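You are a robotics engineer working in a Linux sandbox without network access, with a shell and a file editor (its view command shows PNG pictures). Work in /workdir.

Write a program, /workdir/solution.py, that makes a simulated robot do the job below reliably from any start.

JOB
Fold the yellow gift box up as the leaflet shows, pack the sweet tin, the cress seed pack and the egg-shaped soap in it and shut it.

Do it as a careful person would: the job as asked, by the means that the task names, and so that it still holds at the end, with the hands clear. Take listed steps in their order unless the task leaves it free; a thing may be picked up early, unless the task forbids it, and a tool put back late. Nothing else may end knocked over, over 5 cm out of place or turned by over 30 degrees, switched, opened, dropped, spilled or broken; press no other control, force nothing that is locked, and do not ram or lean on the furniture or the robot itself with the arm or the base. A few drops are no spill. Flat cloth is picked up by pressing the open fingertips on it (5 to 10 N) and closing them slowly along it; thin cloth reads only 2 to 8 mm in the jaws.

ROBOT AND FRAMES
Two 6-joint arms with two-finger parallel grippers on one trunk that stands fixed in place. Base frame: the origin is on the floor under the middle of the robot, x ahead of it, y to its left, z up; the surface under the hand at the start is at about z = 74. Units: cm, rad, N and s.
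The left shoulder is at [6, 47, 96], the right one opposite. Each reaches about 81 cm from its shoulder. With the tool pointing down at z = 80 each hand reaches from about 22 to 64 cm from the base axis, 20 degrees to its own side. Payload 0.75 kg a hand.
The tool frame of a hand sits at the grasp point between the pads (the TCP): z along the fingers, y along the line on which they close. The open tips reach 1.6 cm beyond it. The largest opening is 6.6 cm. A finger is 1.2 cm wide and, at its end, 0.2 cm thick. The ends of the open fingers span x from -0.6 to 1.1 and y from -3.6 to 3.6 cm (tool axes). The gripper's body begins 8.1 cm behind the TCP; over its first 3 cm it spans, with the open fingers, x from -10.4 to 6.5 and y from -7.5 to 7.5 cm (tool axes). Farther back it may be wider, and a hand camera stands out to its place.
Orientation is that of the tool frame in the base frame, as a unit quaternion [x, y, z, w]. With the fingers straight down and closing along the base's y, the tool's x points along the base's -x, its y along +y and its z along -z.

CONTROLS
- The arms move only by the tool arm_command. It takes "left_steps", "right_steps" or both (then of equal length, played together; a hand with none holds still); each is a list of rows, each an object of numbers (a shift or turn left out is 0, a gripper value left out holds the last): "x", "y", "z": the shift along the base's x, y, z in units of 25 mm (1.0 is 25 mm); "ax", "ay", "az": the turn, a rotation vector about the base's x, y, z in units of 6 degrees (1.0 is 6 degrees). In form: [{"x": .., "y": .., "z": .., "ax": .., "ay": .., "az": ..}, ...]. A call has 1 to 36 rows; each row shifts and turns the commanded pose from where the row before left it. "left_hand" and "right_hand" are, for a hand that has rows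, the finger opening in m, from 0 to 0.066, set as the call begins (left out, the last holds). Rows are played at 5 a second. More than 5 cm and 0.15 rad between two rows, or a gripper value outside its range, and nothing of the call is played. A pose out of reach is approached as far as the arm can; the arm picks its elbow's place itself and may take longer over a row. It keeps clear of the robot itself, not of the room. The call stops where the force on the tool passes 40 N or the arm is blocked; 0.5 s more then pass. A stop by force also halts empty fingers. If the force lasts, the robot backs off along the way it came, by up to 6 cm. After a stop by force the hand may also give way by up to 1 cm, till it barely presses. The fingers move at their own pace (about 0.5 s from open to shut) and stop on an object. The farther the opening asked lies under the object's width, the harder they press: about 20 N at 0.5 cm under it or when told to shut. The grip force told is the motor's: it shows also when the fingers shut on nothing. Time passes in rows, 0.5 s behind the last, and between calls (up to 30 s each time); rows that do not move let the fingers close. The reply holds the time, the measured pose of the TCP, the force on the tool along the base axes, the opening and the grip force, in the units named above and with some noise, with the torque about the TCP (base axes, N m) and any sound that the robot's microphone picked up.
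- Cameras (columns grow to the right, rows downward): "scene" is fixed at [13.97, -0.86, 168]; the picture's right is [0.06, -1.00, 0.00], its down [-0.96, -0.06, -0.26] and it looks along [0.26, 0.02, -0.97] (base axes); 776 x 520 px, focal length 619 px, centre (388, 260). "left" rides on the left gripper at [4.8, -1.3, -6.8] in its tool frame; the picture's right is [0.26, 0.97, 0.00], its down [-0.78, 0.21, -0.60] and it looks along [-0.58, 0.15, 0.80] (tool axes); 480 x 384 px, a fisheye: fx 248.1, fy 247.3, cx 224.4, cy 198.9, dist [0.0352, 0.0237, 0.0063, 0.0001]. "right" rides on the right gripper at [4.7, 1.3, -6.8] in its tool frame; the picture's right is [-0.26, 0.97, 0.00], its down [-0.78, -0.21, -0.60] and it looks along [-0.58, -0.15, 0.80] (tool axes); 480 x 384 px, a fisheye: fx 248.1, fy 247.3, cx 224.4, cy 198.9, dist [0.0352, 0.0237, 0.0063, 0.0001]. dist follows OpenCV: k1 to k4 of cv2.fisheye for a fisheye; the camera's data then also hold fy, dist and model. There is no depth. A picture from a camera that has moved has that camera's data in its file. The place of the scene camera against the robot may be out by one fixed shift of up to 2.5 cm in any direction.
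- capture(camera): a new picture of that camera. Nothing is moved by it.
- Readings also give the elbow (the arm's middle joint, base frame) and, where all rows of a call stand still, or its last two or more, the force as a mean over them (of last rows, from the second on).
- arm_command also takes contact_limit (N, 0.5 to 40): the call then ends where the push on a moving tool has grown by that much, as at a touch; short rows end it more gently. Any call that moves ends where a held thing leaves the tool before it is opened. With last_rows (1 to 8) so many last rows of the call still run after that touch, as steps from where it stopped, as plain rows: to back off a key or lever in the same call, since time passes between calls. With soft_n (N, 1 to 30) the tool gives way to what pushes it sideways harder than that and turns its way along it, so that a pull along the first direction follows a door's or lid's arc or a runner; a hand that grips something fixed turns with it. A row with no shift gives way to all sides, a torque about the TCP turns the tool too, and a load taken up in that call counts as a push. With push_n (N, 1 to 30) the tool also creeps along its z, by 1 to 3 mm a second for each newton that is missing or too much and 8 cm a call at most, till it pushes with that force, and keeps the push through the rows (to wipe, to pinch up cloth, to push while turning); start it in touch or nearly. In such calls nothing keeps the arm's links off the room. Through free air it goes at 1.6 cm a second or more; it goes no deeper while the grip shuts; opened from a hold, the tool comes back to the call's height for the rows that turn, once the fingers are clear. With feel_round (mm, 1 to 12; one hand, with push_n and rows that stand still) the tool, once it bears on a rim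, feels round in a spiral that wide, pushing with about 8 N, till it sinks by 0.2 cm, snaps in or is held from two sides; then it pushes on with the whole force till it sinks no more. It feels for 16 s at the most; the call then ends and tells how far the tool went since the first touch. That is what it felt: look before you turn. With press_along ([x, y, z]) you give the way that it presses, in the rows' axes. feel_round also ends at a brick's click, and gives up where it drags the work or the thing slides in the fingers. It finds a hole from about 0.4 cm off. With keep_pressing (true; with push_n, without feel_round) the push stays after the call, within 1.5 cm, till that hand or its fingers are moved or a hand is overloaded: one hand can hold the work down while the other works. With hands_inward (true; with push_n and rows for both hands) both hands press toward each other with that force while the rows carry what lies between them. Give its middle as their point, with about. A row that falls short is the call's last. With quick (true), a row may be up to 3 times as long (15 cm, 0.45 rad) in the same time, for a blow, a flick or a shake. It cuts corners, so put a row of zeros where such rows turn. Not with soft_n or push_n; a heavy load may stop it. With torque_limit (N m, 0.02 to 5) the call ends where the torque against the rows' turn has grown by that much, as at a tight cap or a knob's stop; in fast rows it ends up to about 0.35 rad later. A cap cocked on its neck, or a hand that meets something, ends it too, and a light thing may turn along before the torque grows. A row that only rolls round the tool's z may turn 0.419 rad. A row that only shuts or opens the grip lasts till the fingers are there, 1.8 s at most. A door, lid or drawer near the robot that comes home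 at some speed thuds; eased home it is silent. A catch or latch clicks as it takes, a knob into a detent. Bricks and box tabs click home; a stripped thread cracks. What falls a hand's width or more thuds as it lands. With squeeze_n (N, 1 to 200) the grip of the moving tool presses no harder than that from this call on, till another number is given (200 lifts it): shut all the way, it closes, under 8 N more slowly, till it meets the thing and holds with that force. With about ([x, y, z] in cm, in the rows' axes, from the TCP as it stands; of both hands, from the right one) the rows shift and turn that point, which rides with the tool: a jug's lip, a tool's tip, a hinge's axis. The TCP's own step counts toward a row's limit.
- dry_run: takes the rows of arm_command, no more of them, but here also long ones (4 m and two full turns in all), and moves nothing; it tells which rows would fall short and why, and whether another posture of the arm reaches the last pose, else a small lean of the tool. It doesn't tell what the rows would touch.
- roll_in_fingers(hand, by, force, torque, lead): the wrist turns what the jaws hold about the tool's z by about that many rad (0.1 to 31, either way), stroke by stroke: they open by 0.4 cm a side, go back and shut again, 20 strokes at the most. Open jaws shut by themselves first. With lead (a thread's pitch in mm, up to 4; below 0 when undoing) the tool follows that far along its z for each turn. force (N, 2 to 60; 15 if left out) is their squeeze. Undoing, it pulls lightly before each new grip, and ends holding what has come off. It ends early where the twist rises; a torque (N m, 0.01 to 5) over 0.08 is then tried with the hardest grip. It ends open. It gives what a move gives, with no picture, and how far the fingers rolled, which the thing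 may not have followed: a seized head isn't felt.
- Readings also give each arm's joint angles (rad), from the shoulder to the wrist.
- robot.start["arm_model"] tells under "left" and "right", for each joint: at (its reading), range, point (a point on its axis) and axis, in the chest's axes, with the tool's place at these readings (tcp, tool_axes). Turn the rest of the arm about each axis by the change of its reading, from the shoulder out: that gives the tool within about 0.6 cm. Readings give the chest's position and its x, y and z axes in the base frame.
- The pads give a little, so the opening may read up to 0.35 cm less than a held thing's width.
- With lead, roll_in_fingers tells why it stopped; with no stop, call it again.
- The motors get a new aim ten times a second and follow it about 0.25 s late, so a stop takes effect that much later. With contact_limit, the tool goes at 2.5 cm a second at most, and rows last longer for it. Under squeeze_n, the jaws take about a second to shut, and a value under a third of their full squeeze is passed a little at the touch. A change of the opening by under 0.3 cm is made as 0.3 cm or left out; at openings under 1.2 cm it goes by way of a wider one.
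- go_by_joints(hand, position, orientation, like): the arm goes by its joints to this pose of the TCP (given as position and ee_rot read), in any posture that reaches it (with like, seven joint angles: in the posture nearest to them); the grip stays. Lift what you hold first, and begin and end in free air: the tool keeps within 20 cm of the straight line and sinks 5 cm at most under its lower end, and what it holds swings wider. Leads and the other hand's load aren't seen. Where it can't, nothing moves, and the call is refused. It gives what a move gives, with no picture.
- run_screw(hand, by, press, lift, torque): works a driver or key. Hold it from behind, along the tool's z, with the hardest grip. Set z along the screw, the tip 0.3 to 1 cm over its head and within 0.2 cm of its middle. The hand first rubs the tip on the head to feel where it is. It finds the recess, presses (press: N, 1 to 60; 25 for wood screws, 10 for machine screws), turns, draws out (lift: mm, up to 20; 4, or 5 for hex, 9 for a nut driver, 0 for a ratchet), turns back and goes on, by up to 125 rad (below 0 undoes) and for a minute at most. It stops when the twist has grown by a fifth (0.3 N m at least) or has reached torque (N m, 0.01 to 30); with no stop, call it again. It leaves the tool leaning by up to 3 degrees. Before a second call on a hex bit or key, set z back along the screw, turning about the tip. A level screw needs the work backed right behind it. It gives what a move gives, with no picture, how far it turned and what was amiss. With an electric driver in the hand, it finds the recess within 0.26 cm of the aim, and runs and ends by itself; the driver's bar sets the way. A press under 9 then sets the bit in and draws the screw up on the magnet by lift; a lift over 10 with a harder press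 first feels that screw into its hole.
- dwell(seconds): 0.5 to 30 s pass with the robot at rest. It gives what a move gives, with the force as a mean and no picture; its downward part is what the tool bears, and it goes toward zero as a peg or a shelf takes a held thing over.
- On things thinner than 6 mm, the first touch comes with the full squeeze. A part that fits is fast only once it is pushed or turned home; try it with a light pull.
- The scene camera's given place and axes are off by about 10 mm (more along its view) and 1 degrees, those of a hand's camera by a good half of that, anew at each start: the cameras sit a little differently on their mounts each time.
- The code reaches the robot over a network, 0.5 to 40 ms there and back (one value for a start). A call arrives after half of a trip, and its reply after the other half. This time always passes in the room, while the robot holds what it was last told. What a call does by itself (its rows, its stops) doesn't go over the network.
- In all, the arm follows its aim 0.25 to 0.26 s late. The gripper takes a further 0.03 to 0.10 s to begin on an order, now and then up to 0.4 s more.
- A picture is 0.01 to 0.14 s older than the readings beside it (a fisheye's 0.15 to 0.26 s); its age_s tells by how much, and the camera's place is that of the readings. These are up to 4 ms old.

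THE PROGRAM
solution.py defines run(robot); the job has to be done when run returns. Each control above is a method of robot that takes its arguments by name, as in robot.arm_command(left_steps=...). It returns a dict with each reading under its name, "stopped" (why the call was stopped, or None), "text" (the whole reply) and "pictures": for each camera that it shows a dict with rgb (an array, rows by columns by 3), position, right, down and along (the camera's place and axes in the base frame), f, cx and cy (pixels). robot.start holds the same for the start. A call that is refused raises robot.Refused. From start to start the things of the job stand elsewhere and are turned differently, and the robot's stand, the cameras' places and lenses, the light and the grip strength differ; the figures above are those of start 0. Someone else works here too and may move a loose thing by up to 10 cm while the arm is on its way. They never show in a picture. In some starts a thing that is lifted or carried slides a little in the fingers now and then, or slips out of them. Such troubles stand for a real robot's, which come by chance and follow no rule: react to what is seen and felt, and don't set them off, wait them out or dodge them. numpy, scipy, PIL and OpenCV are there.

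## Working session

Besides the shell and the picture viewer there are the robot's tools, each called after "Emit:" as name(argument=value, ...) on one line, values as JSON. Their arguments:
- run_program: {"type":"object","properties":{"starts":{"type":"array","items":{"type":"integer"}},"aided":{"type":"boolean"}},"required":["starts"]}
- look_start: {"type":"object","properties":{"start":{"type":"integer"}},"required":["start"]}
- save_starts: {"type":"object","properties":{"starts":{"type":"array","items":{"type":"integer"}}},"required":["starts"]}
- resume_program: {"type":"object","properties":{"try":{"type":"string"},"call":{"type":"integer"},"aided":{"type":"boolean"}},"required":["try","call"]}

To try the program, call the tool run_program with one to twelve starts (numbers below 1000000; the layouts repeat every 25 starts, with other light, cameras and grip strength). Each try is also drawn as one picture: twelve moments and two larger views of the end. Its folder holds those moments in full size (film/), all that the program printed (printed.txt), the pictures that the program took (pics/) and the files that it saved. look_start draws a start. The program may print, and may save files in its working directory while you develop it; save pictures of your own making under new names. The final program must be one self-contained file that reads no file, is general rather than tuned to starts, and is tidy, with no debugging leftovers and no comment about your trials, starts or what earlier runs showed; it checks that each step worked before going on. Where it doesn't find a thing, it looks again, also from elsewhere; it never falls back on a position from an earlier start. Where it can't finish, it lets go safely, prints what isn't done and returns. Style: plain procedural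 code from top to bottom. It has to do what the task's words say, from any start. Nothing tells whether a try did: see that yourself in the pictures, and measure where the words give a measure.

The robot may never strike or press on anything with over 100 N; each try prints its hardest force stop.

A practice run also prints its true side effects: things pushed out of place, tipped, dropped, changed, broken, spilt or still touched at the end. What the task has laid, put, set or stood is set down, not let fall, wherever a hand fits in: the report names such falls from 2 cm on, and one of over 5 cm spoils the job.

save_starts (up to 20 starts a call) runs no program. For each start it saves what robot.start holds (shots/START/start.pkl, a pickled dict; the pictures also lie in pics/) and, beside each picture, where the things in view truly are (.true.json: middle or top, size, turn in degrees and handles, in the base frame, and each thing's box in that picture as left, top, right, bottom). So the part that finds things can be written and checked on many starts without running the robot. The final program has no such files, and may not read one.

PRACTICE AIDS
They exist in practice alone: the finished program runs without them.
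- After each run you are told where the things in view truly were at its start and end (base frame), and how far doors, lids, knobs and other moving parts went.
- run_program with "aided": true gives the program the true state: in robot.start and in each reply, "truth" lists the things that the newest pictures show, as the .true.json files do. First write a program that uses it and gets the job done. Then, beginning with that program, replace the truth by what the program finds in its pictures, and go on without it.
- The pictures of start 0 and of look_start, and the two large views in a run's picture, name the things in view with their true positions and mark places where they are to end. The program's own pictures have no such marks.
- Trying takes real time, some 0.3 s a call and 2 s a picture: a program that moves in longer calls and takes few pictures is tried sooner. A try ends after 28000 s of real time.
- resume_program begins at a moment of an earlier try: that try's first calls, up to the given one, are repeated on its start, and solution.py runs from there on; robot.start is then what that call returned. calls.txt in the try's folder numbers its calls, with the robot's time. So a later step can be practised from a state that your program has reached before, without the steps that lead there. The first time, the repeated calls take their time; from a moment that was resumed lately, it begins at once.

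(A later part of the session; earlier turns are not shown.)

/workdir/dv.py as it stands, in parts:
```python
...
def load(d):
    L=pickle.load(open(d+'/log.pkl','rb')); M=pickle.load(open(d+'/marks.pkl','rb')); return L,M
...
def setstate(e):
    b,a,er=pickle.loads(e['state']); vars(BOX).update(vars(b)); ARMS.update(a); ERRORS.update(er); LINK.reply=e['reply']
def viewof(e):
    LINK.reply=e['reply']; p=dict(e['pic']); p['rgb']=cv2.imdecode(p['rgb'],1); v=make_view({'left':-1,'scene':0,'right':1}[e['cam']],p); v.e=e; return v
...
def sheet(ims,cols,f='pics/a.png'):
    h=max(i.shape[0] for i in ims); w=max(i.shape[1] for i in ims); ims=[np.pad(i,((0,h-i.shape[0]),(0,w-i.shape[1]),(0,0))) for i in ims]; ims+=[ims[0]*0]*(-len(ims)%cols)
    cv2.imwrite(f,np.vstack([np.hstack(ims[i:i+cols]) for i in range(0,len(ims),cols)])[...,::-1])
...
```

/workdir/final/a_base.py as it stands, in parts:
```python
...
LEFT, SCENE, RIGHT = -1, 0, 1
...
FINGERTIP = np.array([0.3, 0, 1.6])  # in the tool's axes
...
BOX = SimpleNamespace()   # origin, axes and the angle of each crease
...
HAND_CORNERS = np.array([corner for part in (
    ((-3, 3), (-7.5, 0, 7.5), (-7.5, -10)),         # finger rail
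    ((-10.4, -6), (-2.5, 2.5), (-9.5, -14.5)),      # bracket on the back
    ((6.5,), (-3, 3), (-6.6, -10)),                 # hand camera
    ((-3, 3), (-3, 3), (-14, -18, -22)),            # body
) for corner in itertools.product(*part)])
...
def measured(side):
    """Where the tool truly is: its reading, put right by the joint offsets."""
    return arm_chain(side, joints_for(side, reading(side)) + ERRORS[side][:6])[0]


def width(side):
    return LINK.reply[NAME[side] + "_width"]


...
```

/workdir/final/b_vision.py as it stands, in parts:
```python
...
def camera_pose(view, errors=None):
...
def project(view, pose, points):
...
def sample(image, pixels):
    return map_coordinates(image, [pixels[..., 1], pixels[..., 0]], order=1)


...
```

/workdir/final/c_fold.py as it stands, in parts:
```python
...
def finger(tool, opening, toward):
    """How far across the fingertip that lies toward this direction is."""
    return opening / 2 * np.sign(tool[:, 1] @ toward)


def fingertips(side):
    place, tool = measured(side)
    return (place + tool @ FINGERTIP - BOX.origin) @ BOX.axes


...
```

Emit:
run_program(starts=[1,14,12,16,5,10,2,19], aided=true)

```text
start 1: the program ran to its end; ended at 586 s after 285 calls; force stops 0; side effects: gift box is still touched; gift box lid is still touched; picture: runs/049_start1/film.png
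truly, at the start (base frame, cm): yellow gift box middle [29.3, -13.2, 74.1], turned -67.0 degrees; sweet tin middle [35.6, 13.5, 74.9], turned 12.0 degrees; yellow gift box inside top [29.7, -13.0, 74.2], turned -67.0 degrees; cress seed pack middle [32.6, 22.7, 74.9], turned -89.0 degrees; egg-shaped soap middle [43.2, -31.6, 74.9], turned -1.0 degrees; yellow gift box left lid wing middle [39.8, 1.7, 74.1], turned to 0.0 degrees (shut 90.0, open 0.0); yellow gift box left back ear middle [32.1, -0.5, 74.1], turned to 0.0 degrees (shut 90.0, open 0.0); yellow gift box left inner wall middle [22.8, 2.3, 74.1], turned to -0.0 degrees (shut 90.0, open 0.0); yellow gift box left wall top middle [23.8, -0.3, 74.1], turned to -0.0 degrees (shut 90.0, open 0.0); yellow gift box left outer wall middle [24.9, -2.9, 74.1], turned to -0.0 degrees (shut 90.0, open 0.0); yellow gift box lid middle [43.4, -7.2, 74.1], turned to -0.0 degrees (shut 90.0, open 0.0); yellow gift box back wall middle [36.4, -10.2, 74.1], turned to -0.0 degrees (shut 90.0, open 0.0); yellow gift box tuck flap middle [50.1, -4.4, 74.1], turned to -0.0 degrees (shut 90.0, open 0.0); yellow gift box left front ear middle [18.3, -6.4, 74.1], turned to -0.0 degrees (shut 90.0, open 0.0); yellow gift box right outer wall middle [33.7, -23.5, 74.1], turned to -0.0 degrees (shut 90.0, open 0.0); yellow gift box front wall middle [22.2, -16.2, 74.1], turned to 0.0 degrees (shut 90.0, open 0.0)
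truly, at the end (base frame, cm): yellow gift box middle [28.4, -5.4, 74.1], turned -84.0 degrees; sweet tin middle [44.9, -46.4, 74.9], turned 16.0 degrees; yellow gift box inside top [28.8, -5.4, 74.2], turned -84.0 degrees; cress seed pack middle [53.9, -46.7, 74.9], turned -91.0 degrees; egg-shaped soap middle [35.7, -46.1, 74.9], turned -4.0 degrees; yellow gift box back wall middle [36.1, -4.6, 74.1], turned to -0.0 degrees (shut 90.0, open 0.0); yellow gift box right lid wing middle [44.8, -13.4, 74.1], turned to 0.4 degrees (shut 90.0, open 0.0); yellow gift box right back ear middle [37.0, -15.1, 74.1], turned to 0.0 degrees (shut 90.0, open 0.0); yellow gift box left back ear middle [34.9, 5.9, 74.1], turned to 0.9 degrees (shut 90.0, open 0.0); yellow gift box lid middle [43.6, -3.9, 74.1], turned to 0.0 degrees (shut 90.0, open 0.0); yellow gift box left lid wing middle [42.8, 5.8, 74.1], turned to 0.7 degrees (shut 90.0, open 0.0); yellow gift box left outer wall middle [27.3, 5.7, 74.1], turned to 0.1 degrees (shut 90.0, open 0.0); yellow gift box right wall top middle [29.9, -19.4, 74.1], turned to -0.1 degrees (shut 90.0, open 0.0); yellow gift box right outer wall middle [29.6, -16.5, 74.1], turned to 0.5 degrees (shut 90.0, open 0.0); yellow gift box left wall top middle [27.0, 8.6, 74.1], turned to 0.0 degrees (shut 90.0, open 0.0); yellow gift box right inner wall middle [30.1, -22.1, 74.2], turned to -0.1 degrees (shut 90.0, open 0.0)
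truly, parts that move: yellow gift box left lid wing turns from 90 (shut) to 0 (open) degrees: 0 at the start, 0 to 0.8 on the way, 0.7 at the end; yellow gift box left back ear turns from 90 (shut) to 0 (open) degrees: 0 at the start, 0 to 1 on the way, 0.9 at the end; yellow gift box left inner wall turns from 90 (shut) to 0 (open) degrees: -0 at the start, -0 to -0 on the way, -0 at the end; yellow gift box left wall top turns from 90 (shut) to 0 (open) degrees: -0 at the start, -0 to -0 on the way, 0 at the end; yellow gift box left outer wall turns from 90 (shut) to 0 (open) degrees: -0 at the start, -0 to 0.7 on the way, 0.1 at the end; yellow gift box lid turns from 90 (shut) to 0 (open) degrees: -0 at the start, -0 to 0.1 on the way, 0 at the end; yellow gift box back wall turns from 90 (shut) to 0 (open) degrees: -0 at the start, -0 to -0 on the way, -0 at the end; yellow gift box tuck flap turns from 90 (shut) to 0 (open) degrees: -0 at the start, -0 to 0.1 on the way, 0.1 at the end
FAILED 285 RuntimeError("the back ear won't lift off the table")

start 14: the program ran to its end; ended at 310 s after 140 calls; force stops 1, the hardest at 40 N; side effects: gift box is still touched; picture: runs/049_start14/film.png
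truly, at the start (base frame, cm): yellow gift box middle [34.0, -13.4, 74.1], turned -58.0 degrees; sweet tin middle [51.6, 8.5, 74.9], turned 92.0 degrees; yellow gift box inside top [34.3, -13.2, 74.2], turned -58.0 degrees; cress seed pack middle [31.8, 8.6, 74.9], turned 88.0 degrees; egg-shaped soap middle [52.0, -30.3, 74.9], turned 117.0 degrees; yellow gift box right wall top middle [41.3, -25.3, 74.1], turned to -0.0 degrees (shut 90.0, open 0.0); yellow gift box right inner wall middle [42.8, -27.7, 74.1], turned to -0.0 degrees (shut 90.0, open 0.0); yellow gift box right outer wall middle [39.9, -22.9, 74.1], turned to -0.0 degrees (shut 90.0, open 0.0); yellow gift box right back ear middle [45.9, -18.4, 74.1], turned to 0.0 degrees (shut 90.0, open 0.0); yellow gift box right front ear middle [33.1, -26.3, 74.1], turned to -0.0 degrees (shut 90.0, open 0.0); yellow gift box left back ear middle [34.9, -0.5, 74.1], turned to 0.0 degrees (shut 90.0, open 0.0); yellow gift box left lid wing middle [42.1, 2.9, 74.1], turned to 0.0 degrees (shut 90.0, open 0.0); yellow gift box right lid wing middle [52.2, -13.5, 74.1], turned to 0.0 degrees (shut 90.0, open 0.0); yellow gift box back wall middle [40.6, -9.4, 74.1], turned to -0.0 degrees (shut 90.0, open 0.0); yellow gift box front wall middle [27.5, -17.4, 74.1], turned to 0.0 degrees (shut 90.0, open 0.0); yellow gift box left inner wall middle [25.2, 0.9, 74.1], turned to -0.0 degrees (shut 90.0, open 0.0)
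truly, at the end (base frame, cm): yellow gift box middle [28.8, -6.5, 74.1], turned -86.0 degrees; yellow gift box inside top [29.2, -6.5, 74.2], turned -86.0 degrees; cress seed pack middle [54.6, -45.7, 74.9], turned 90.0 degrees; egg-shaped soap middle [36.2, -45.9, 74.9], turned 146.0 degrees; yellow gift box right back ear middle [37.1, -16.5, 74.1], turned to 0.0 degrees (shut 90.0, open 0.0); yellow gift box back wall middle [36.5, -6.0, 74.1], turned to 0.0 degrees (shut 90.0, open 0.0); yellow gift box left back ear middle [35.6, 4.5, 74.1], turned to 0.4 degrees (shut 90.0, open 0.0); yellow gift box right lid wing middle [44.9, -15.1, 74.1], turned to 0.2 degrees (shut 90.0, open 0.0); yellow gift box right wall top middle [29.8, -20.5, 74.2], turned to 0.0 degrees (shut 90.0, open 0.0); yellow gift box right outer wall middle [29.6, -17.7, 74.1], turned to 0.9 degrees (shut 90.0, open 0.0); yellow gift box lid middle [44.1, -5.4, 74.1], turned to 0.0 degrees (shut 90.0, open 0.0); yellow gift box right inner wall middle [30.0, -23.3, 74.2], turned to 0.0 degrees (shut 90.0, open 0.0); yellow gift box left lid wing middle [43.5, 4.2, 74.1], turned to 0.3 degrees (shut 90.0, open 0.0); yellow gift box left outer wall middle [28.0, 4.6, 74.1], turned to 0.3 degrees (shut 90.0, open 0.0); yellow gift box left wall top middle [27.8, 7.5, 74.1], turned to 0.0 degrees (shut 90.0, open 0.0); yellow gift box left inner wall middle [27.6, 10.2, 74.1], turned to 0.0 degrees (shut 90.0, open 0.0)
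truly, parts that move: yellow gift box right wall top turns from 90 (shut) to 0 (open) degrees: -0 at the start, -0 to -0 on the way, 0 at the end; yellow gift box right inner wall turns from 90 (shut) to 0 (open) degrees: -0 at the start, -0 to -0 on the way, 0 at the end; yellow gift box right outer wall turns from 90 (shut) to 0 (open) degrees: -0 at the start, -0 to 0.9 on the way, 0.9 at the end; yellow gift box right back ear turns from 90 (shut) to 0 (open) degrees: 0 at the start, 0 to 0.5 on the way, 0 at the end; yellow gift box right front ear turns from 90 (shut) to 0 (open) degrees: -0 at the start, -0 to -0 on the way, 0 at the end; yellow gift box left back ear turns from 90 (shut) to 0 (open) degrees: 0 at the start, 0 to 0.4 on the way, 0.4 at the end; yellow gift box left lid wing turns from 90 (shut) to 0 (open) degrees: 0 at the start, 0 to 0.3 on the way, 0.3 at the end; yellow gift box right lid wing turns from 90 (shut) to 0 (open) degrees: 0 at the start, 0 to 0.2 on the way, 0.2 at the end
FAILED 140 RuntimeError('stopped in row 1 (left hand): the force on the tool passed its limit at 40 N (the readings are from after the stop); the commanded pose

start 12: the program ran to its end; ended at 155 s after 65 calls; force stops 1, the hardest at 48 N; side effects: none; picture: runs/049_start12/film.png
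truly, at the start (base frame, cm): yellow gift box middle [40.3, -17.2, 74.1], turned -116.0 degrees; sweet tin middle [58.7, 6.4, 74.9], turned 65.0 degrees; yellow gift box inside top [40.7, -17.4, 74.2], turned -116.0 degrees; cress seed pack middle [37.9, 9.3, 74.9], turned 91.0 degrees; egg-shaped soap middle [58.5, -33.7, 75.1], turned -28.0 degrees; yellow gift box right back ear middle [42.4, -30.0, 74.1], turned to 0.0 degrees (shut 90.0, open 0.0); yellow gift box right lid wing middle [49.9, -32.7, 74.1], turned to 0.0 degrees (shut 90.0, open 0.0); yellow gift box right wall top middle [34.1, -29.8, 74.1], turned to -0.0 degrees (shut 90.0, open 0.0); yellow gift box right inner wall middle [32.9, -32.2, 74.1], turned to -0.0 degrees (shut 90.0, open 0.0); yellow gift box right outer wall middle [35.3, -27.2, 74.1], turned to 0.0 degrees (shut 90.0, open 0.0); yellow gift box back wall middle [47.2, -20.6, 74.1], turned to -0.0 degrees (shut 90.0, open 0.0); yellow gift box lid middle [54.0, -23.9, 74.1], turned to -0.0 degrees (shut 90.0, open 0.0); yellow gift box right front ear middle [28.9, -23.3, 74.1], turned to 0.0 degrees (shut 90.0, open 0.0); yellow gift box tuck flap middle [60.5, -27.2, 74.1], turned to -0.0 degrees (shut 90.0, open 0.0); yellow gift box front wall middle [33.4, -13.8, 74.1], turned to 0.0 degrees (shut 90.0, open 0.0); yellow gift box left front ear middle [38.2, -4.4, 74.1], turned to -0.0 degrees (shut 90.0, open 0.0)
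truly, at the end (base frame, cm): yellow gift box middle [40.7, -17.4, 74.1], turned -116.0 degrees; sweet tin middle [58.7, 6.4, 74.9], turned 65.0 degrees; yellow gift box inside top [41.1, -17.6, 74.2], turned -116.0 degrees; cress seed pack middle [37.9, 9.3, 74.9], turned 91.0 degrees; egg-shaped soap middle [35.0, -46.5, 74.9], turned -31.0 degrees; yellow gift box right inner wall middle [33.5, -32.6, 74.1], turned to -0.0 degrees (shut 90.0, open 0.0); yellow gift box right wall top middle [34.7, -30.1, 74.1], turned to -0.0 degrees (shut 90.0, open 0.0); yellow gift box right back ear middle [43.0, -30.2, 74.1], turned to 0.0 degrees (shut 90.0, open 0.0); yellow gift box right outer wall middle [35.9, -27.5, 74.1], turned to 0.0 degrees (shut 90.0, open 0.0); yellow gift box right lid wing middle [50.5, -32.8, 74.1], turned to 0.1 degrees (shut 90.0, open 0.0); yellow gift box right front ear middle [29.4, -23.7, 74.1], turned to 0.0 degrees (shut 90.0, open 0.0); yellow gift box back wall middle [47.7, -20.7, 74.1], turned to 0.0 degrees (shut 90.0, open 0.0); yellow gift box lid middle [54.5, -24.0, 74.1], turned to -0.0 degrees (shut 90.0, open 0.0); yellow gift box front wall middle [33.8, -14.1, 74.1], turned to 0.0 degrees (shut 90.0, open 0.0); yellow gift box tuck flap middle [61.1, -27.2, 74.1], turned to 0.0 degrees (shut 90.0, open 0.0); yellow gift box left back ear middle [52.1, -11.2, 74.1], turned to 0.0 degrees (shut 90.0, open 0.0)
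truly, parts that move: yellow gift box right back ear turns from 90 (shut) to 0 (open) degrees: 0 at the start, 0 to 0 on the way, 0 at the end; yellow gift box right lid wing turns from 90 (shut) to 0 (open) degrees: 0 at the start, 0 to 0.1 on the way, 0.1 at the end; yellow gift box right wall top turns from 90 (shut) to 0 (open) degrees: -0 at the start, -0 to -0 on the way, -0 at the end; yellow gift box right inner wall turns from 90 (shut) to 0 (open) degrees: -0 at the start, -0 to -0 on the way, -0 at the end; yellow gift box right outer wall turns from 90 (shut) to 0 (open) degrees: 0 at the start, 0 to 0 on the way, 0 at the end; yellow gift box back wall turns from 90 (shut) to 0 (open) degrees: -0 at the start, -0 to -0 on the way, 0 at the end; yellow gift box lid turns from 90 (shut) to 0 (open) degrees: -0 at the start, -0 to -0 on the way, -0 at the end; yellow gift box right front ear turns from 90 (shut) to 0 (open) degrees: 0 at the start, 0 to 0 on the way, 0 at the end
FAILED 65 RuntimeError('stopped in row 1 (right hand): the force on the tool passed its limit at 48 N (the readings are from after the stop); the commanded pose

start 16: the program ran to its end; ended at 410 s after 182 calls; force stops 0; side effects: gift box front is still touched; gift box back is still touched; picture: runs/049_start16/film.png
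truly, at the start (base frame, cm): yellow gift box middle [38.3, -4.8, 74.1], turned -121.0 degrees; sweet tin middle [46.3, 26.2, 74.9], turned 82.0 degrees; yellow gift box inside top [38.6, -5.0, 74.2], turned -121.0 degrees; cress seed pack middle [31.5, 26.0, 74.9], turned 138.0 degrees; egg-shaped soap middle [56.5, -33.1, 74.9], turned -118.0 degrees; yellow gift box right outer wall middle [32.5, -14.3, 74.1], turned to -0.0 degrees (shut 90.0, open 0.0); yellow gift box right wall top middle [31.0, -16.8, 74.1], turned to -0.0 degrees (shut 90.0, open 0.0); yellow gift box right inner wall middle [29.6, -19.1, 74.1], turned to -0.0 degrees (shut 90.0, open 0.0); yellow gift box right back ear middle [39.2, -17.7, 74.1], turned to 0.0 degrees (shut 90.0, open 0.0); yellow gift box right front ear middle [26.4, -9.9, 74.1], turned to -0.0 degrees (shut 90.0, open 0.0); yellow gift box left front ear middle [37.3, 8.2, 74.1], turned to -0.0 degrees (shut 90.0, open 0.0); yellow gift box back wall middle [44.9, -8.8, 74.1], turned to -0.0 degrees (shut 90.0, open 0.0); yellow gift box front wall middle [31.7, -0.8, 74.1], turned to 0.0 degrees (shut 90.0, open 0.0); yellow gift box left wall top middle [45.5, 7.2, 74.1], turned to -0.0 degrees (shut 90.0, open 0.0); yellow gift box left outer wall middle [44.1, 4.8, 74.1], turned to -0.0 degrees (shut 90.0, open 0.0); yellow gift box right lid wing middle [46.5, -21.0, 74.1], turned to 0.0 degrees (shut 90.0, open 0.0)
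truly, at the end (base frame, cm): yellow gift box middle [39.4, 0.7, 74.1], turned -77.0 degrees; sweet tin middle [54.3, -46.3, 74.9], turned 80.0 degrees; yellow gift box inside top [39.7, 0.8, 74.2], turned -77.0 degrees; cress seed pack middle [45.2, -45.7, 74.9], turned 151.0 degrees; egg-shaped soap middle [36.2, -46.2, 74.9], turned -117.0 degrees; yellow gift box front wall middle [36.8, 0.1, 74.7], turned to 165.4 degrees (shut 90.0, open 0.0); yellow gift box left back ear middle [41.9, 12.1, 76.5], turned to 0.4 degrees (shut 90.0, open 0.0); yellow gift box left lid wing middle [42.1, 11.2, 84.4], turned to 0.2 degrees (shut 90.0, open 0.0); yellow gift box right front ear middle [38.2, -8.9, 76.7], turned to -70.0 degrees (shut 90.0, open 0.0); yellow gift box left outer wall middle [36.9, 11.6, 74.1], turned to 0.0 degrees (shut 90.0, open 0.0); yellow gift box back wall middle [44.3, 1.8, 76.7], turned to 90.3 degrees (shut 90.0, open 0.0); yellow gift box left front ear middle [34.1, 8.8, 76.7], turned to -70.0 degrees (shut 90.0, open 0.0); yellow gift box left wall top middle [36.2, 14.4, 74.1], turned to 1.3 degrees (shut 90.0, open 0.0); yellow gift box right outer wall middle [41.9, -10.2, 74.1], turned to 0.0 degrees (shut 90.0, open 0.0); yellow gift box lid middle [44.3, 1.8, 84.3], turned to 0.1 degrees (shut 90.0, open 0.0); yellow gift box left inner wall middle [35.6, 17.1, 74.2], turned to 1.3 degrees (shut 90.0, open 0.0)
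truly, parts that move: yellow gift box right outer wall turns from 90 (shut) to 0 (open) degrees: -0 at the start, -0 to 1 on the way, 0 at the end; yellow gift box right wall top turns from 90 (shut) to 0 (open) degrees: -0 at the start, -0 to -0 on the way, -0 at the end; yellow gift box right inner wall turns from 90 (shut) to 0 (open) degrees: -0 at the start, -0 to -0 on the way, -0 at the end; yellow gift box right back ear turns from 90 (shut) to 0 (open) degrees: 0 at the start, -6.3 to 51.7 on the way, 3.8 at the end; yellow gift box right front ear turns from 90 (shut) to 0 (open) degrees: -0 at the start, -70 to 37.6 on the way, -70 at the end; yellow gift box left front ear turns from 90 (shut) to 0 (open) degrees: -0 at the start, -70 to 1.9 on the way, -70 at the end; yellow gift box back wall turns from 90 (shut) to 0 (open) degrees: -0 at the start, -0 to 92.3 on the way, 90.3 at the end; yellow gift box front wall turns from 90 (shut) to 0 (open) degrees: 0 at the start, 0 to 165.4 on the way, 165.4 at the end
FAILED 182 RuntimeError("the front wall didn't fold over")

start 5: the program ran to its end; ended at 184 s after 95 calls; force stops 0; side effects: none; picture: runs/049_start5/film.png
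truly, at the start (base frame, cm): yellow gift box middle [34.2, 7.5, 74.1], turned -125.0 degrees; sweet tin middle [47.8, 24.9, 74.9], turned -158.0 degrees; yellow gift box inside top [34.6, 7.3, 74.2], turned -125.0 degrees; cress seed pack middle [54.7, 22.3, 74.9], turned -97.0 degrees; egg-shaped soap middle [44.0, -31.7, 74.9], turned -105.0 degrees; yellow gift box right back ear middle [34.3, -5.5, 74.1], turned to 0.0 degrees (shut 90.0, open 0.0); yellow gift box right outer wall middle [27.7, -1.6, 74.1], turned to -0.0 degrees (shut 90.0, open 0.0); yellow gift box right lid wing middle [41.2, -9.3, 74.1], turned to 0.0 degrees (shut 90.0, open 0.0); yellow gift box right wall top middle [26.1, -3.9, 74.1], turned to -0.0 degrees (shut 90.0, open 0.0); yellow gift box right inner wall middle [24.5, -6.2, 74.1], turned to -0.0 degrees (shut 90.0, open 0.0); yellow gift box back wall middle [40.5, 3.0, 74.1], turned to -0.0 degrees (shut 90.0, open 0.0); yellow gift box left inner wall middle [44.0, 21.2, 74.1], turned to -0.0 degrees (shut 90.0, open 0.0); yellow gift box lid middle [46.7, -1.4, 74.1], turned to -0.0 degrees (shut 90.0, open 0.0); yellow gift box left wall top middle [42.4, 18.9, 74.1], turned to -0.0 degrees (shut 90.0, open 0.0); yellow gift box left front ear middle [34.2, 20.4, 74.1], turned to -0.0 degrees (shut 90.0, open 0.0); yellow gift box right front ear middle [22.0, 3.3, 74.1], turned to -0.0 degrees (shut 90.0, open 0.0)
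truly, at the end (base frame, cm): yellow gift box middle [34.2, 7.5, 74.1], turned -125.0 degrees; sweet tin middle [47.8, 24.9, 74.9], turned -158.0 degrees; yellow gift box inside top [34.6, 7.3, 74.2], turned -125.0 degrees; cress seed pack middle [54.7, 22.3, 74.9], turned -97.0 degrees; egg-shaped soap middle [44.0, -31.7, 74.9], turned -105.0 degrees; yellow gift box left front ear middle [34.2, 20.4, 74.1], turned to -0.0 degrees (shut 90.0, open 0.0); yellow gift box left inner wall middle [44.0, 21.2, 74.1], turned to -0.0 degrees (shut 90.0, open 0.0); yellow gift box left wall top middle [42.4, 18.9, 74.1], turned to -0.0 degrees (shut 90.0, open 0.0); yellow gift box left outer wall middle [40.7, 16.6, 74.1], turned to -0.0 degrees (shut 90.0, open 0.0); yellow gift box front wall middle [28.0, 11.9, 74.1], turned to 0.0 degrees (shut 90.0, open 0.0); yellow gift box right lid wing middle [41.2, -9.3, 74.1], turned to 0.0 degrees (shut 90.0, open 0.0); yellow gift box right inner wall middle [24.5, -6.2, 74.1], turned to -0.0 degrees (shut 90.0, open 0.0); yellow gift box left back ear middle [46.5, 11.7, 74.1], turned to 0.0 degrees (shut 90.0, open 0.0); yellow gift box right back ear middle [34.3, -5.5, 74.1], turned to 0.0 degrees (shut 90.0, open 0.0)
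truly, parts that move: yellow gift box right back ear turns from 90 (shut) to 0 (open) degrees: 0 at the start, 0 to 0 on the way, 0 at the end; yellow gift box right outer wall turns from 90 (shut) to 0 (open) degrees: -0 at the start, -0 to -0 on the way, -0 at the end; yellow gift box right lid wing turns from 90 (shut) to 0 (open) degrees: 0 at the start, 0 to 0 on the way, 0 at the end; yellow gift box right wall top turns from 90 (shut) to 0 (open) degrees: -0 at the start, -0 to -0 on the way, -0 at the end; yellow gift box right inner wall turns from 90 (shut) to 0 (open) degrees: -0 at the start, -0 to -0 on the way, -0 at the end; yellow gift box back wall turns from 90 (shut) to 0 (open) degrees: -0 at the start, -0 to -0 on the way, -0 at the end; yellow gift box left inner wall turns from 90 (shut) to 0 (open) degrees: -0 at the start, -0 to -0 on the way, -0 at the end; yellow gift box lid turns from 90 (shut) to 0 (open) degrees: -0 at the start, -0 to -0 on the way, -0 at the end
FAILED 95 RuntimeError("the soap can't be set aside")

start 10: the program ran to its end; ended at 454 s after 208 calls; force stops 0; side effects: gift box front is still touched; gift box back is still touched; picture: runs/049_start10/film.png
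truly, at the start (base frame, cm): yellow gift box middle [24.3, 8.6, 74.1], turned -98.0 degrees; sweet tin middle [38.8, 30.8, 74.9], turned -180.0 degrees; yellow gift box inside top [24.7, 8.6, 74.2], turned -98.0 degrees; cress seed pack middle [48.5, 22.4, 74.9], turned -132.0 degrees; egg-shaped soap middle [44.7, -17.7, 74.9], turned -87.0 degrees; yellow gift box right lid wing middle [38.3, -3.0, 74.1], turned to 0.0 degrees (shut 90.0, open 0.0); yellow gift box right back ear middle [30.3, -2.8, 74.1], turned to 0.0 degrees (shut 90.0, open 0.0); yellow gift box lid middle [39.4, 6.6, 74.1], turned to -0.0 degrees (shut 90.0, open 0.0); yellow gift box back wall middle [31.9, 7.6, 74.1], turned to -0.0 degrees (shut 90.0, open 0.0); yellow gift box right outer wall middle [22.8, -2.5, 74.1], turned to -0.0 degrees (shut 90.0, open 0.0); yellow gift box right wall top middle [22.4, -5.3, 74.1], turned to -0.0 degrees (shut 90.0, open 0.0); yellow gift box right inner wall middle [22.0, -8.0, 74.1], turned to -0.0 degrees (shut 90.0, open 0.0); yellow gift box tuck flap middle [46.6, 5.6, 74.1], turned to -0.0 degrees (shut 90.0, open 0.0); yellow gift box right front ear middle [15.4, -0.8, 74.1], turned to -0.0 degrees (shut 90.0, open 0.0); yellow gift box left lid wing middle [40.9, 16.2, 74.1], turned to 0.0 degrees (shut 90.0, open 0.0); yellow gift box left back ear middle [33.1, 18.1, 74.1], turned to 0.0 degrees (shut 90.0, open 0.0)
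truly, at the end (base frame, cm): yellow gift box middle [40.0, 0.1, 74.1], turned -77.0 degrees; sweet tin middle [53.8, -47.2, 74.9], turned -174.0 degrees; yellow gift box inside top [40.4, 0.2, 74.2], turned -77.0 degrees; cress seed pack middle [44.4, -46.4, 74.9], turned 156.0 degrees; egg-shaped soap middle [35.8, -46.6, 74.9], turned -122.0 degrees; yellow gift box front wall middle [37.4, -0.5, 74.7], turned to 165.9 degrees (shut 90.0, open 0.0); yellow gift box left back ear middle [42.5, 11.5, 76.5], turned to 0.4 degrees (shut 90.0, open 0.0); yellow gift box left lid wing middle [42.7, 10.6, 84.4], turned to 0.1 degrees (shut 90.0, open 0.0); yellow gift box right front ear middle [38.8, -9.4, 76.7], turned to -73.2 degrees (shut 90.0, open 0.0); yellow gift box left outer wall middle [37.5, 11.0, 74.1], turned to 0.0 degrees (shut 90.0, open 0.0); yellow gift box back wall middle [44.9, 1.2, 76.7], turned to 90.6 degrees (shut 90.0, open 0.0); yellow gift box left front ear middle [34.8, 8.1, 76.7], turned to -73.2 degrees (shut 90.0, open 0.0); yellow gift box left wall top middle [36.8, 13.7, 74.1], turned to 1.2 degrees (shut 90.0, open 0.0); yellow gift box lid middle [44.9, 1.2, 84.3], turned to 0.0 degrees (shut 90.0, open 0.0); yellow gift box right outer wall middle [42.5, -10.8, 74.1], turned to 0.0 degrees (shut 90.0, open 0.0); yellow gift box left inner wall middle [36.2, 16.4, 74.2], turned to 1.3 degrees (shut 90.0, open 0.0)
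truly, parts that move: yellow gift box right lid wing turns from 90 (shut) to 0 (open) degrees: 0 at the start, 0 to 0.5 on the way, 0.5 at the end; yellow gift box right back ear turns from 90 (shut) to 0 (open) degrees: 0 at the start, -6.4 to 58.6 on the way, 4.7 at the end; yellow gift box lid turns from 90 (shut) to 0 (open) degrees: -0 at the start, -0 to -0 on the way, 0 at the end; yellow gift box back wall turns from 90 (shut) to 0 (open) degrees: -0 at the start, -0 to 92.6 on the way, 90.6 at the end; yellow gift box right outer wall turns from 90 (shut) to 0 (open) degrees: -0 at the start, -0 to 1 on the way, 0 at the end; yellow gift box right wall top turns from 90 (shut) to 0 (open) degrees: -0 at the start, -0.1 to -0 on the way, -0.1 at the end; yellow gift box right inner wall turns from 90 (shut) to 0 (open) degrees: -0 at the start, -0 to -0 on the way, -0 at the end; yellow gift box tuck flap turns from 90 (shut) to 0 (open) degrees: -0 at the start, -0 to -0 on the way, 0 at the end
FAILED 208 RuntimeError("the front wall didn't fold over")

start 2: the program ran to its end; ended at 403 s after 180 calls; force stops 0; side effects: gift box front is still touched; gift box back is still touched; picture: runs/049_start2/film.png
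truly, at the start (base frame, cm): yellow gift box middle [36.9, 15.9, 74.1], turned -91.0 degrees; sweet tin middle [52.0, 24.2, 75.1], turned -77.0 degrees; yellow gift box inside top [37.3, 15.9, 74.2], turned -91.0 degrees; cress seed pack middle [45.0, 33.0, 74.9], turned 53.0 degrees; egg-shaped soap middle [43.5, -16.5, 74.9], turned 101.0 degrees; yellow gift box left inner wall middle [37.2, 32.7, 74.1], turned to 0.0 degrees (shut 90.0, open 0.0); yellow gift box left wall top middle [37.1, 29.9, 74.1], turned to 0.0 degrees (shut 90.0, open 0.0); yellow gift box left outer wall middle [37.1, 27.1, 74.1], turned to 0.0 degrees (shut 90.0, open 0.0); yellow gift box left back ear middle [44.6, 26.3, 74.1], turned to 0.0 degrees (shut 90.0, open 0.0); yellow gift box left front ear middle [29.6, 26.5, 74.1], turned to -0.0 degrees (shut 90.0, open 0.0); yellow gift box left lid wing middle [52.5, 25.4, 74.1], turned to -0.0 degrees (shut 90.0, open 0.0); yellow gift box right inner wall middle [36.7, -0.9, 74.1], turned to -0.0 degrees (shut 90.0, open 0.0); yellow gift box right front ear middle [29.3, 5.4, 74.1], turned to -0.0 degrees (shut 90.0, open 0.0); yellow gift box right wall top middle [36.8, 1.9, 74.1], turned to -0.0 degrees (shut 90.0, open 0.0); yellow gift box right outer wall middle [36.8, 4.7, 74.1], turned to -0.0 degrees (shut 90.0, open 0.0); yellow gift box back wall middle [44.7, 15.8, 74.1], turned to -0.0 degrees (shut 90.0, open 0.0)
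truly, at the end (base frame, cm): yellow gift box middle [39.7, 1.1, 74.1], turned -77.0 degrees; sweet tin middle [45.8, -46.0, 74.9], turned -77.0 degrees; yellow gift box inside top [40.0, 1.2, 74.2], turned -77.0 degrees; cress seed pack middle [54.6, -46.0, 74.9], turned 59.0 degrees; egg-shaped soap middle [36.6, -45.8, 74.9], turned 61.0 degrees; yellow gift box front wall middle [37.1, 0.5, 74.7], turned to 165.8 degrees (shut 90.0, open 0.0); yellow gift box left back ear middle [42.3, 12.5, 76.5], turned to 0.4 degrees (shut 90.0, open 0.0); yellow gift box left lid wing middle [42.5, 11.6, 84.4], turned to 0.2 degrees (shut 90.0, open 0.0); yellow gift box right front ear middle [38.5, -8.4, 76.7], turned to -71.6 degrees (shut 90.0, open 0.0); yellow gift box left outer wall middle [37.2, 12.0, 74.1], turned to 0.0 degrees (shut 90.0, open 0.0); yellow gift box back wall middle [44.6, 2.2, 76.7], turned to 90.3 degrees (shut 90.0, open 0.0); yellow gift box left front ear middle [34.5, 9.2, 76.7], turned to -71.6 degrees (shut 90.0, open 0.0); yellow gift box left wall top middle [36.6, 14.8, 74.1], turned to 1.2 degrees (shut 90.0, open 0.0); yellow gift box right outer wall middle [42.1, -9.8, 74.1], turned to 0.0 degrees (shut 90.0, open 0.0); yellow gift box lid middle [44.6, 2.2, 84.3], turned to 0.1 degrees (shut 90.0, open 0.0); yellow gift box left inner wall middle [36.0, 17.5, 74.2], turned to 1.3 degrees (shut 90.0, open 0.0)
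truly, parts that move: yellow gift box left inner wall turns from 90 (shut) to 0 (open) degrees: 0 at the start, 0 to 3.4 on the way, 1.3 at the end; yellow gift box left wall top turns from 90 (shut) to 0 (open) degrees: 0 at the start, 0 to 4.1 on the way, 1.2 at the end; yellow gift box left outer wall turns from 90 (shut) to 0 (open) degrees: 0 at the start, 0 to 2.2 on the way, 0 at the end; yellow gift box left back ear turns from 90 (shut) to 0 (open) degrees: 0 at the start, 0 to 0.4 on the way, 0.4 at the end; yellow gift box left front ear turns from 90 (shut) to 0 (open) degrees: -0 at the start, -71.6 to 1.5 on the way, -71.6 at the end; yellow gift box left lid wing turns from 90 (shut) to 0 (open) degrees: -0 at the start, -0 to 0.2 on the way, 0.2 at the end; yellow gift box right inner wall turns from 90 (shut) to 0 (open) degrees: -0 at the start, -0 to 0.1 on the way, 0.1 at the end; yellow gift box right front ear turns from 90 (shut) to 0 (open) degrees: -0 at the start, -71.6 to 38.2 on the way, -71.6 at the end
FAILED 180 RuntimeError("the front wall didn't fold over")

start 19: the program ran to its end; ended at 434 s after 212 calls; force stops 1, the hardest at 40 N; side effects: gift box is still touched; picture: runs/049_start19/film.png
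truly, at the start (base frame, cm): yellow gift box middle [38.5, -17.5, 74.1], turned -93.0 degrees; sweet tin middle [33.1, 10.4, 74.9], turned 36.0 degrees; yellow gift box inside top [38.9, -17.5, 74.2], turned -93.0 degrees; cress seed pack middle [48.2, 9.4, 74.9], turned 54.0 degrees; egg-shaped soap middle [54.1, -36.3, 74.9], turned 68.0 degrees; yellow gift box right back ear middle [45.6, -28.3, 74.1], turned to 0.0 degrees (shut 90.0, open 0.0); yellow gift box right inner wall middle [37.8, -34.2, 74.1], turned to -0.0 degrees (shut 90.0, open 0.0); yellow gift box right wall top middle [37.9, -31.5, 74.1], turned to -0.0 degrees (shut 90.0, open 0.0); yellow gift box right lid wing middle [53.5, -27.8, 74.1], turned to 0.0 degrees (shut 90.0, open 0.0); yellow gift box right outer wall middle [38.0, -28.6, 74.1], turned to -0.0 degrees (shut 90.0, open 0.0); yellow gift box left inner wall middle [39.2, -0.7, 74.1], turned to -0.0 degrees (shut 90.0, open 0.0); yellow gift box left wall top middle [39.1, -3.4, 74.1], turned to -0.0 degrees (shut 90.0, open 0.0); yellow gift box back wall middle [46.2, -17.8, 74.1], turned to -0.0 degrees (shut 90.0, open 0.0); yellow gift box right front ear middle [30.5, -27.7, 74.1], turned to -0.0 degrees (shut 90.0, open 0.0); yellow gift box lid middle [53.8, -18.1, 74.1], turned to -0.0 degrees (shut 90.0, open 0.0); yellow gift box left outer wall middle [39.0, -6.3, 74.1], turned to -0.0 degrees (shut 90.0, open 0.0)
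truly, at the end (base frame, cm): yellow gift box middle [29.8, -5.4, 74.1], turned -83.0 degrees; sweet tin middle [53.6, -46.7, 74.9], turned 37.0 degrees; yellow gift box inside top [30.2, -5.4, 74.2], turned -83.0 degrees; egg-shaped soap middle [35.3, -46.3, 74.9], turned 64.0 degrees; yellow gift box back wall middle [37.5, -4.5, 74.1], turned to -0.0 degrees (shut 90.0, open 0.0); yellow gift box right back ear middle [38.6, -15.0, 74.1], turned to 0.3 degrees (shut 90.0, open 0.0); yellow gift box left back ear middle [36.0, 6.0, 74.1], turned to 1.1 degrees (shut 90.0, open 0.0); yellow gift box right lid wing middle [46.3, -13.1, 74.1], turned to 0.4 degrees (shut 90.0, open 0.0); yellow gift box lid middle [45.0, -3.6, 74.1], turned to 0.0 degrees (shut 90.0, open 0.0); yellow gift box right wall top middle [31.5, -19.4, 74.1], turned to -0.1 degrees (shut 90.0, open 0.0); yellow gift box right inner wall middle [31.9, -22.1, 74.1], turned to -0.1 degrees (shut 90.0, open 0.0); yellow gift box right outer wall middle [31.2, -16.6, 74.1], turned to 0.4 degrees (shut 90.0, open 0.0); yellow gift box left lid wing middle [44.0, 6.1, 74.1], turned to 0.8 degrees (shut 90.0, open 0.0); yellow gift box left outer wall middle [28.4, 5.7, 74.1], turned to 0.4 degrees (shut 90.0, open 0.0); yellow gift box left wall top middle [28.1, 8.5, 74.1], turned to -0.1 degrees (shut 90.0, open 0.0); yellow gift box left inner wall middle [27.8, 11.2, 74.2], turned to 0.0 degrees (shut 90.0, open 0.0)
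truly, parts that move: yellow gift box right back ear turns from 90 (shut) to 0 (open) degrees: 0 at the start, -0.1 to 0.4 on the way, 0.3 at the end; yellow gift box right inner wall turns from 90 (shut) to 0 (open) degrees: -0 at the start, -0.1 to -0 on the way, -0.1 at the end; yellow gift box right wall top turns from 90 (shut) to 0 (open) degrees: -0 at the start, -0.1 to -0 on the way, -0.1 at the end; yellow gift box right lid wing turns from 90 (shut) to 0 (open) degrees: 0 at the start, 0 to 0.4 on the way, 0.4 at the end; yellow gift box right outer wall turns from 90 (shut) to 0 (open) degrees: -0 at the start, -0 to 0.8 on the way, 0.4 at the end; yellow gift box left inner wall turns from 90 (shut) to 0 (open) degrees: -0 at the start, -0 to 0.1 on the way, 0 at the end; yellow gift box left wall top turns from 90 (shut) to 0 (open) degrees: -0 at the start, -0.2 to -0 on the way, -0.1 at the end; yellow gift box back wall turns from 90 (shut) to 0 (open) degrees: -0 at the start, -0.2 to -0 on the way, -0 at the end
FAILED 212 RuntimeError('stopped in row 1 (left hand): the force on the tool passed its limit at 40 N (the readings are from after the stop); the commanded pose
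```

```bash
cd /workdir
grep -v "^  File\|^    " runs/049_start12/out.txt | cut -c1-330 | head; grep -v "^  File\|^    " runs/049_start5/out.txt | cut -c1-150 | head -9; grep -v "^  File\|^    \|spot" runs/049_start14/out.txt | cut -c1-140 | head -12; cat > t26.py <<'E'
from dv import *
for d,a,b in ((14,133,137),(1,136,140),(1,150,154),(19,144,148),(2,130,136)):
  L,M=load(f'runs/049_start{d}')
  for e in L:
    if a<=e['n']<=b and e['call']!='capture':
        setstate(e); r=e['reply']; p,t=measured(RIGHT)
        tl=BOX.axes.T@t; o=finger(tl,width(RIGHT),X)
        print(d,e['n'],'outer',fingertips(RIGHT)+tl[:,1]*o,r['right_width'],r['right_finger_force'],r['right_wrist_force'],'L',fingertips(LEFT),r['left_wrist_force'])
E
python t26.py
```

```text
50 == mark prepare t 133.6
51 spot sweet scene [58.9  7.1 -0. ] ERR [0.2 0.7]
52 spot cress scene [38.2  9.7  4.2] ERR [0.3 0.4]
53 spot soap scene [ 59.6 -33.  -27.5] ERR [1.1 0.7]
54 spot soap scene [ 59.6 -33.  -26. ] ERR [1.1 0.7]
56 spot soap right [ 59.5 -32.8 -27.4] ERR [1.  0.9]
62   >> ['stopped in row 1 (right hand): the force on the tool passed its limit at 48 N (the readings are from after the stop); the commanded pose is now the measured one']
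65 END  widths 6.6 6.07
65 Traceback (most recent call last):
RuntimeError: stopped in row 1 (right hand): the force on the tool passed its limit at 48 N (the readings are from after the stop); the commanded pose is now the measured one
49 == mark prepare t 132.3
50 spot sweet scene [47.6 25.2 -0. ] ERR [-0.2  0.3]
51 spot cress scene [54.7 22.8 -6.8] ERR [-0.   0.5]
52 spot soap scene [ 44.6 -31.5  79.5] ERR [0.6 0.2]
53 spot soap scene [ 44.6 -31.5  79.4] ERR [0.6 0.2]
55 no spot soap
56 no spot soap
58 spot soap scene [ 44.6 -31.5  79.5] ERR [0.6 0.2]
60 no spot soap
50 == mark prepare t 136.5
100 == mark clear_table t 238.3
105 hold_blank<raise_back_wall [825, 824] at [ 33.8 -13.5] -59 moved [ 0.1  0.1 -0.3] ERR [-0.2 -0.2 -0.1] tilt 0  
121 hold_blank<raise_back_wall [721, 721] at [28.3 -6.6] -88 moved [-0.2 -0.6  1.7] ERR [-0.3 -0.1 -0.3] tilt 0  
126 hold_blank<raise_back_wall [387, 387] at [28.3 -6.7] -88 moved [ 0. -0.  0.] ERR [-0.3 -0.2 -0.3] tilt 0  
134 grip_back_ear<raise_back_wall [377, 376] at [28.4 -6.7] -88 moved [ 0.  -0.1  0. ] ERR [-0.2 -0.1 -0.2] tilt 0  
137   >> ['stopped in row 1 (left hand): the force on the tool passed its limit at 40 N (the readings are from after the stop); the commande
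140 END  widths 6.61 0.0
140 Traceback (most recent call last):
RuntimeError: stopped in row 1 (left hand): the force on the tool passed its limit at 40 N (the readings are from after the stop); the comma

14 135 outer [13.99  7.16  1.18] 3.0 0.0 [-7.2, -2.8, 4.3] L [-3.88  7.29  0.48] [-2.6, 4.5, 15.8]
14 136 outer [13.01  8.27  0.46] 3.12 4.3 [-7.7, -18.6, 10.4] L [-3.94  7.37  0.5 ] [-2.9, 7.4, 16.8]
14 137 outer [11.57  8.36  1.2 ] 0.0 24.7 [5.6, 1.7, -2.3] L [-3.94  7.4   0.54] [-0.5, 1.6, 1.7]
1 136 outer [10.57  7.36  0.62] 2.98 0.0 [-7.1, -4.7, 5.6] L [-3.85  7.25  0.56] [-2.3, 5.8, 16.0]
1 137 outer [9.27 7.35 1.46] 0.0 25.5 [-8.2, -3.7, 4.7] L [-3.85  7.25  0.56] [-2.9, 5.1, 15.4]
1 138 outer [9.26 7.36 1.46] 0.0 26.1 [-6.4, -4.5, 3.6] L [-3.85  7.25  0.56] [-3.0, 5.6, 15.4]
1 139 outer [13.62 10.84  4.35] 2.99 0.1 [-0.3, -0.1, -5.1] L [-3.84  7.25  0.56] [-2.4, 5.7, 15.3]
1 140 outer [13.26  7.04  0.92] 6.6 0.0 [1.9, 0.5, 2.5] L [-3.84  7.25  0.56] [-3.2, 5.3, 15.2]
1 150 outer [9.11 7.13 1.41] 0.0 25.0 [-8.5, -4.0, 4.0] L [-3.77  7.33  0.56] [-0.9, 4.3, 14.6]
1 151 outer [9.1  7.14 1.4 ] 0.0 24.4 [-7.5, -3.6, 4.8] L [-3.76  7.33  0.56] [-2.4, 4.5, 14.3]
1 152 outer [13.65 10.79  4.17] 2.99 0.1 [0.3, -0.6, -5.7] L [-3.76  7.33  0.56] [-2.0, 5.8, 15.3]
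1 153 outer [13.52  7.29  0.91] 6.6 0.2 [1.7, 0.6, 3.5] L [-3.76  7.33  0.56] [-1.9, 4.9, 15.2]
1 154 outer [13.51  7.21  0.04] 6.6 0.0 [-2.9, -4.7, 13.3] L [-3.76  7.34  0.56] [-2.1, 3.4, 14.8]
19 144 outer [9.16 7.09 1.38] 0.0 19.1 [-9.1, -4.2, 5.1] L [-4.11  7.43  0.52] [-1.3, 5.8, 16.6]
19 145 outer [9.15 7.11 1.38] 0.0 19.9 [-7.8, -3.9, 4.1] L [-4.11  7.43  0.52] [-1.8, 5.5, 15.5]
19 146 outer [13.69 10.67  4.38] 3.0 0.1 [-1.4, 0.0, -6.2] L [-4.11  7.43  0.52] [-2.4, 5.2, 15.9]
19 147 outer [13.42  7.21  0.96] 6.6 0.1 [1.1, 0.8, 4.2] L [-4.1   7.43  0.52] [-1.8, 4.4, 16.1]
19 148 outer [13.47  7.14  0.07] 6.6 0.1 [-5.8, -6.0, 17.3] L [-4.1   7.45  0.51] [-0.6, 4.3, 15.9]
2 130 outer [25.48  4.34 14.87] 6.58 0.1 [5.4, 3.9, -1.0] L [-3.89  7.32  0.5 ] [-2.0, 4.4, 12.4]
2 133 outer [13.4   7.23  0.82] 6.58 0.0 [-1.3, -0.1, 3.1] L [-3.94  7.31  0.5 ] [-1.4, 4.2, 15.2]
2 134 outer [13.53  7.09  0.07] 6.6 0.8 [-6.6, -6.7, 15.3] L [-3.94  7.33  0.5 ] [-0.7, 4.8, 12.5]
2 135 outer [12.75  7.6   0.08] 4.03 1.4 [-4.0, -7.4, 9.7] L [-3.95  7.33  0.5 ] [-0.7, 4.8, 13.5]
2 136 outer [10.36  7.36  2.65] 3.98 0.3 [-0.5, -1.9, -4.8] L [-3.99  7.37  0.5 ] [-1.3, 4.5, 14.1]
```

```bash
cd /workdir && cat > t26.py <<'E'
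from dv import *
import sys
for d in sys.argv[1:]:
  L,M=load(f'runs/{d}'); k=0
  for i,e in enumerate(L):
    if e['call']=='arm_command' and 3.7<e['reply']['right_width']<4.5 and L[i-1]['reply']['right_width']>6.4 and e['n']>M['clear_table'][0] and k<4:
        k+=1; o=[]
        for f in L[i-1:i+2]:
            setstate(f); r=f['reply']; tl=BOX.axes.T@measured(RIGHT)[1]; p=fingertips(RIGHT)+tl[:,1]*finger(tl,width(RIGHT),X)
            o.append(f"u{p[0]-12.96:+.2f} v{p[1]:.1f} w{p[2]:.2f} o{r['right_width']:.2f} f{r['right_finger_force']:.0f} t{np.degrees(np.arcsin(-tl[0,2])):.1f} Fz{r['right_wrist_force'][2]:.0f}|")
        print(d,e['n'],*o)
E
python t26.py 049_start1 049_start14 049_start19 049_start10 049_start16; grep -c "pinch grip_back" runs/049_*/out.txt | tr '\n' ' '; cat > tt.py <<'E'
from dv import *
L,M=load('runs/049_start12')
for e in L[56:62]:
    setstate(e); r=e['reply']; p,t=measured(RIGHT); c=p+HAND_CORNERS@t.T
    print(e['n'],r['time'],p+t@FINGERTIP,t[:,2],'low',c[:,2].min().round(1),r['right_width'],r['right_finger_force'],r['right_wrist_force'],np.array(r['right_joint angles']))
L,M=load('runs/049_start14')
for e in L[134:137]: print(e['n'],np.array(e['reply']['left_joint angles']),e['reply']['left_wrist_force'],e['reply']['left_ft_torque'])
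L,M=load('runs/049_start5'); ims=[]
for e in L[54:56]:
    setstate(e); v=viewof(e); ims.append(cv2.resize(v.lens['rgb'],None,fx=384/v.red.shape[0],fy=384/v.red.shape[0]))
    if v.camera: 
        px=project(v,camera_pose(v),np.array([[44.6,-31.5,75.8]])); print(px,sample(v.red,px),sample(v.yellow,px),sample(v.bright,px))
sheet(ims,2)
E
python tt.py
```

```text
049_start1 129 u+0.53 v7.2 w0.07 o6.60 f0 t13.0 Fz15| u+0.02 v7.7 w0.06 o3.98 f3 t12.9 Fz10| u-2.84 v7.2 w2.61 o3.88 f0 t13.2 Fz-5|
049_start1 142 u+0.28 v7.0 w0.06 o6.60 f0 t16.2 Fz18| u-0.12 v7.5 w0.07 o4.03 f1 t15.8 Fz8| u-2.67 v7.3 w2.61 o4.00 f0 t16.2 Fz-6|
049_start1 155 u+0.55 v7.2 w0.04 o6.60 f0 t10.0 Fz13| u-0.38 v7.3 w0.06 o4.05 f2 t9.7 Fz12| u-2.89 v7.3 w2.32 o4.00 f0 t10.0 Fz-6|
049_start1 168 u+0.63 v6.9 w0.06 o6.60 f0 t12.5 Fz17| u-0.05 v7.5 w0.08 o4.06 f2 t12.8 Fz11| u-2.76 v7.3 w2.59 o4.00 f0 t12.9 Fz-6|
049_start14 129 u+0.48 v7.3 w0.10 o6.61 f0 t13.2 Fz15| u+0.28 v7.3 w0.07 o4.14 f4 t12.4 Fz19| u-2.63 v7.4 w2.55 o4.03 f0 t13.2 Fz-5|
049_start19 136 u+0.53 v7.1 w0.06 o6.60 f0 t13.1 Fz16| u+0.33 v7.2 w0.04 o4.19 f4 t12.2 Fz18| u-2.69 v7.3 w2.48 o4.03 f0 t13.0 Fz-6|
049_start19 149 u+0.51 v7.1 w0.07 o6.60 f0 t16.3 Fz17| u-0.17 v7.5 w0.07 o4.03 f1 t15.7 Fz10| u-2.70 v7.2 w2.44 o3.99 f0 t16.1 Fz-7|
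049_start19 162 u+0.46 v7.2 w0.04 o6.60 f0 t10.1 Fz15| u-0.07 v7.3 w0.03 o4.09 f2 t9.6 Fz12| u-2.95 v7.1 w2.11 o3.99 f0 t10.0 Fz-6|
049_start19 175 u+0.32 v7.2 w0.04 o6.60 f0 t13.2 Fz15| u-0.26 v7.5 w0.07 o4.06 f1 t12.8 Fz13| u-2.64 v7.3 w2.47 o3.99 f0 t13.0 Fz-6|
049_start10 137 u+0.56 v7.2 w0.08 o6.60 f0 t12.9 Fz15| u-0.01 v7.8 w0.08 o4.10 f2 t12.9 Fz10| u-2.81 v7.3 w2.64 o4.01 f0 t13.0 Fz-6|
049_start10 150 u+0.46 v7.2 w0.08 o6.60 f0 t16.2 Fz14| u-0.25 v7.5 w0.08 o4.03 f1 t15.9 Fz8| u-2.68 v7.2 w2.52 o4.01 f0 t16.0 Fz-7|
049_start10 163 u+0.28 v7.1 w0.07 o6.60 f0 t10.2 Fz13| u-0.22 v7.3 w0.07 o4.08 f3 t9.7 Fz14| u-2.83 v7.3 w2.26 o4.01 f0 t9.8 Fz-5|
049_start16 137 u+0.67 v7.0 w0.07 o6.60 f0 t13.0 Fz16| u-0.08 v7.6 w0.07 o4.08 f2 t12.8 Fz8| u-2.92 v7.3 w2.66 o4.02 f0 t12.8 Fz-6|
runs/049_start1/out.txt:12 runs/049_start10/out.txt:3 runs/049_start12/out.txt:0 runs/049_start14/out.txt:0 runs/049_start16/out.txt:1 runs/049_start19/out.txt:5 runs/049_start2/out.txt:1 runs/049_start5/out.txt:0 57 144.8 [ 58.22 -35.45  79.66] [ 0.23  0.44 -0.87] low 83.7 6.6 0.2 [1.1, -0.6, 3.7] [ 0.05  0.66  0.    1.54  0.61  0.83 -1.47]
58 146.7 [ 59.74 -32.75  74.65] [ 0.24  0.44 -0.87] low 78.6 6.6 0.1 [-10.2, -1.7, 5.9] [ 0.1   0.81  0.    1.45  0.65  0.74 -1.48]
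59 149.8 [ 59.83 -32.46  74.68] [ 0.24  0.45 -0.86] low 78.6 3.94 12.3 [-6.8, -0.6, 3.5] [ 0.11  0.81  0.    1.44  0.66  0.75 -1.48]
60 153.2 [ 36.08 -45.77  77.15] [ 0.25  0.43 -0.87] low 81.1 3.94 12.7 [6.3, -1.1, -5.7] [-0.3   0.27  0.    2.45  1.03  0.63 -2.31]
61 154.3 [ 36.06 -45.82  74.43] [ 0.25  0.43 -0.87] low 78.4 3.94 12.9 [-7.1, 0.3, 11.3] [-0.31  0.38  0.    2.44  1.18  0.59 -2.48]
62 155.0 [ 35.17 -45.38  74.49] [ 0.23  0.45 -0.86] low 78.4 6.07 0.0 [-0.3, -0.7, 2.9] [-0.31  0.37  0.    2.46  1.16  0.61 -2.48]
135 [ 0.88  0.79  0.    1.57  1.09  0.45 -1.54] [-2.6, 4.5, 15.8] [0.01, 0.32, -0.13]
136 [ 0.88  0.79  0.    1.57  1.09  0.45 -1.54] [-2.9, 7.4, 16.8] [0.09, 0.23, 0.02]
137 [ 0.88  0.79  0.    1.57  1.09  0.45 -1.54] [-0.5, 1.6, 1.7] [0.06, -0.05, -0.01]
[[232.86 131.09]] [0.19] [-0.3] [91.56]
```

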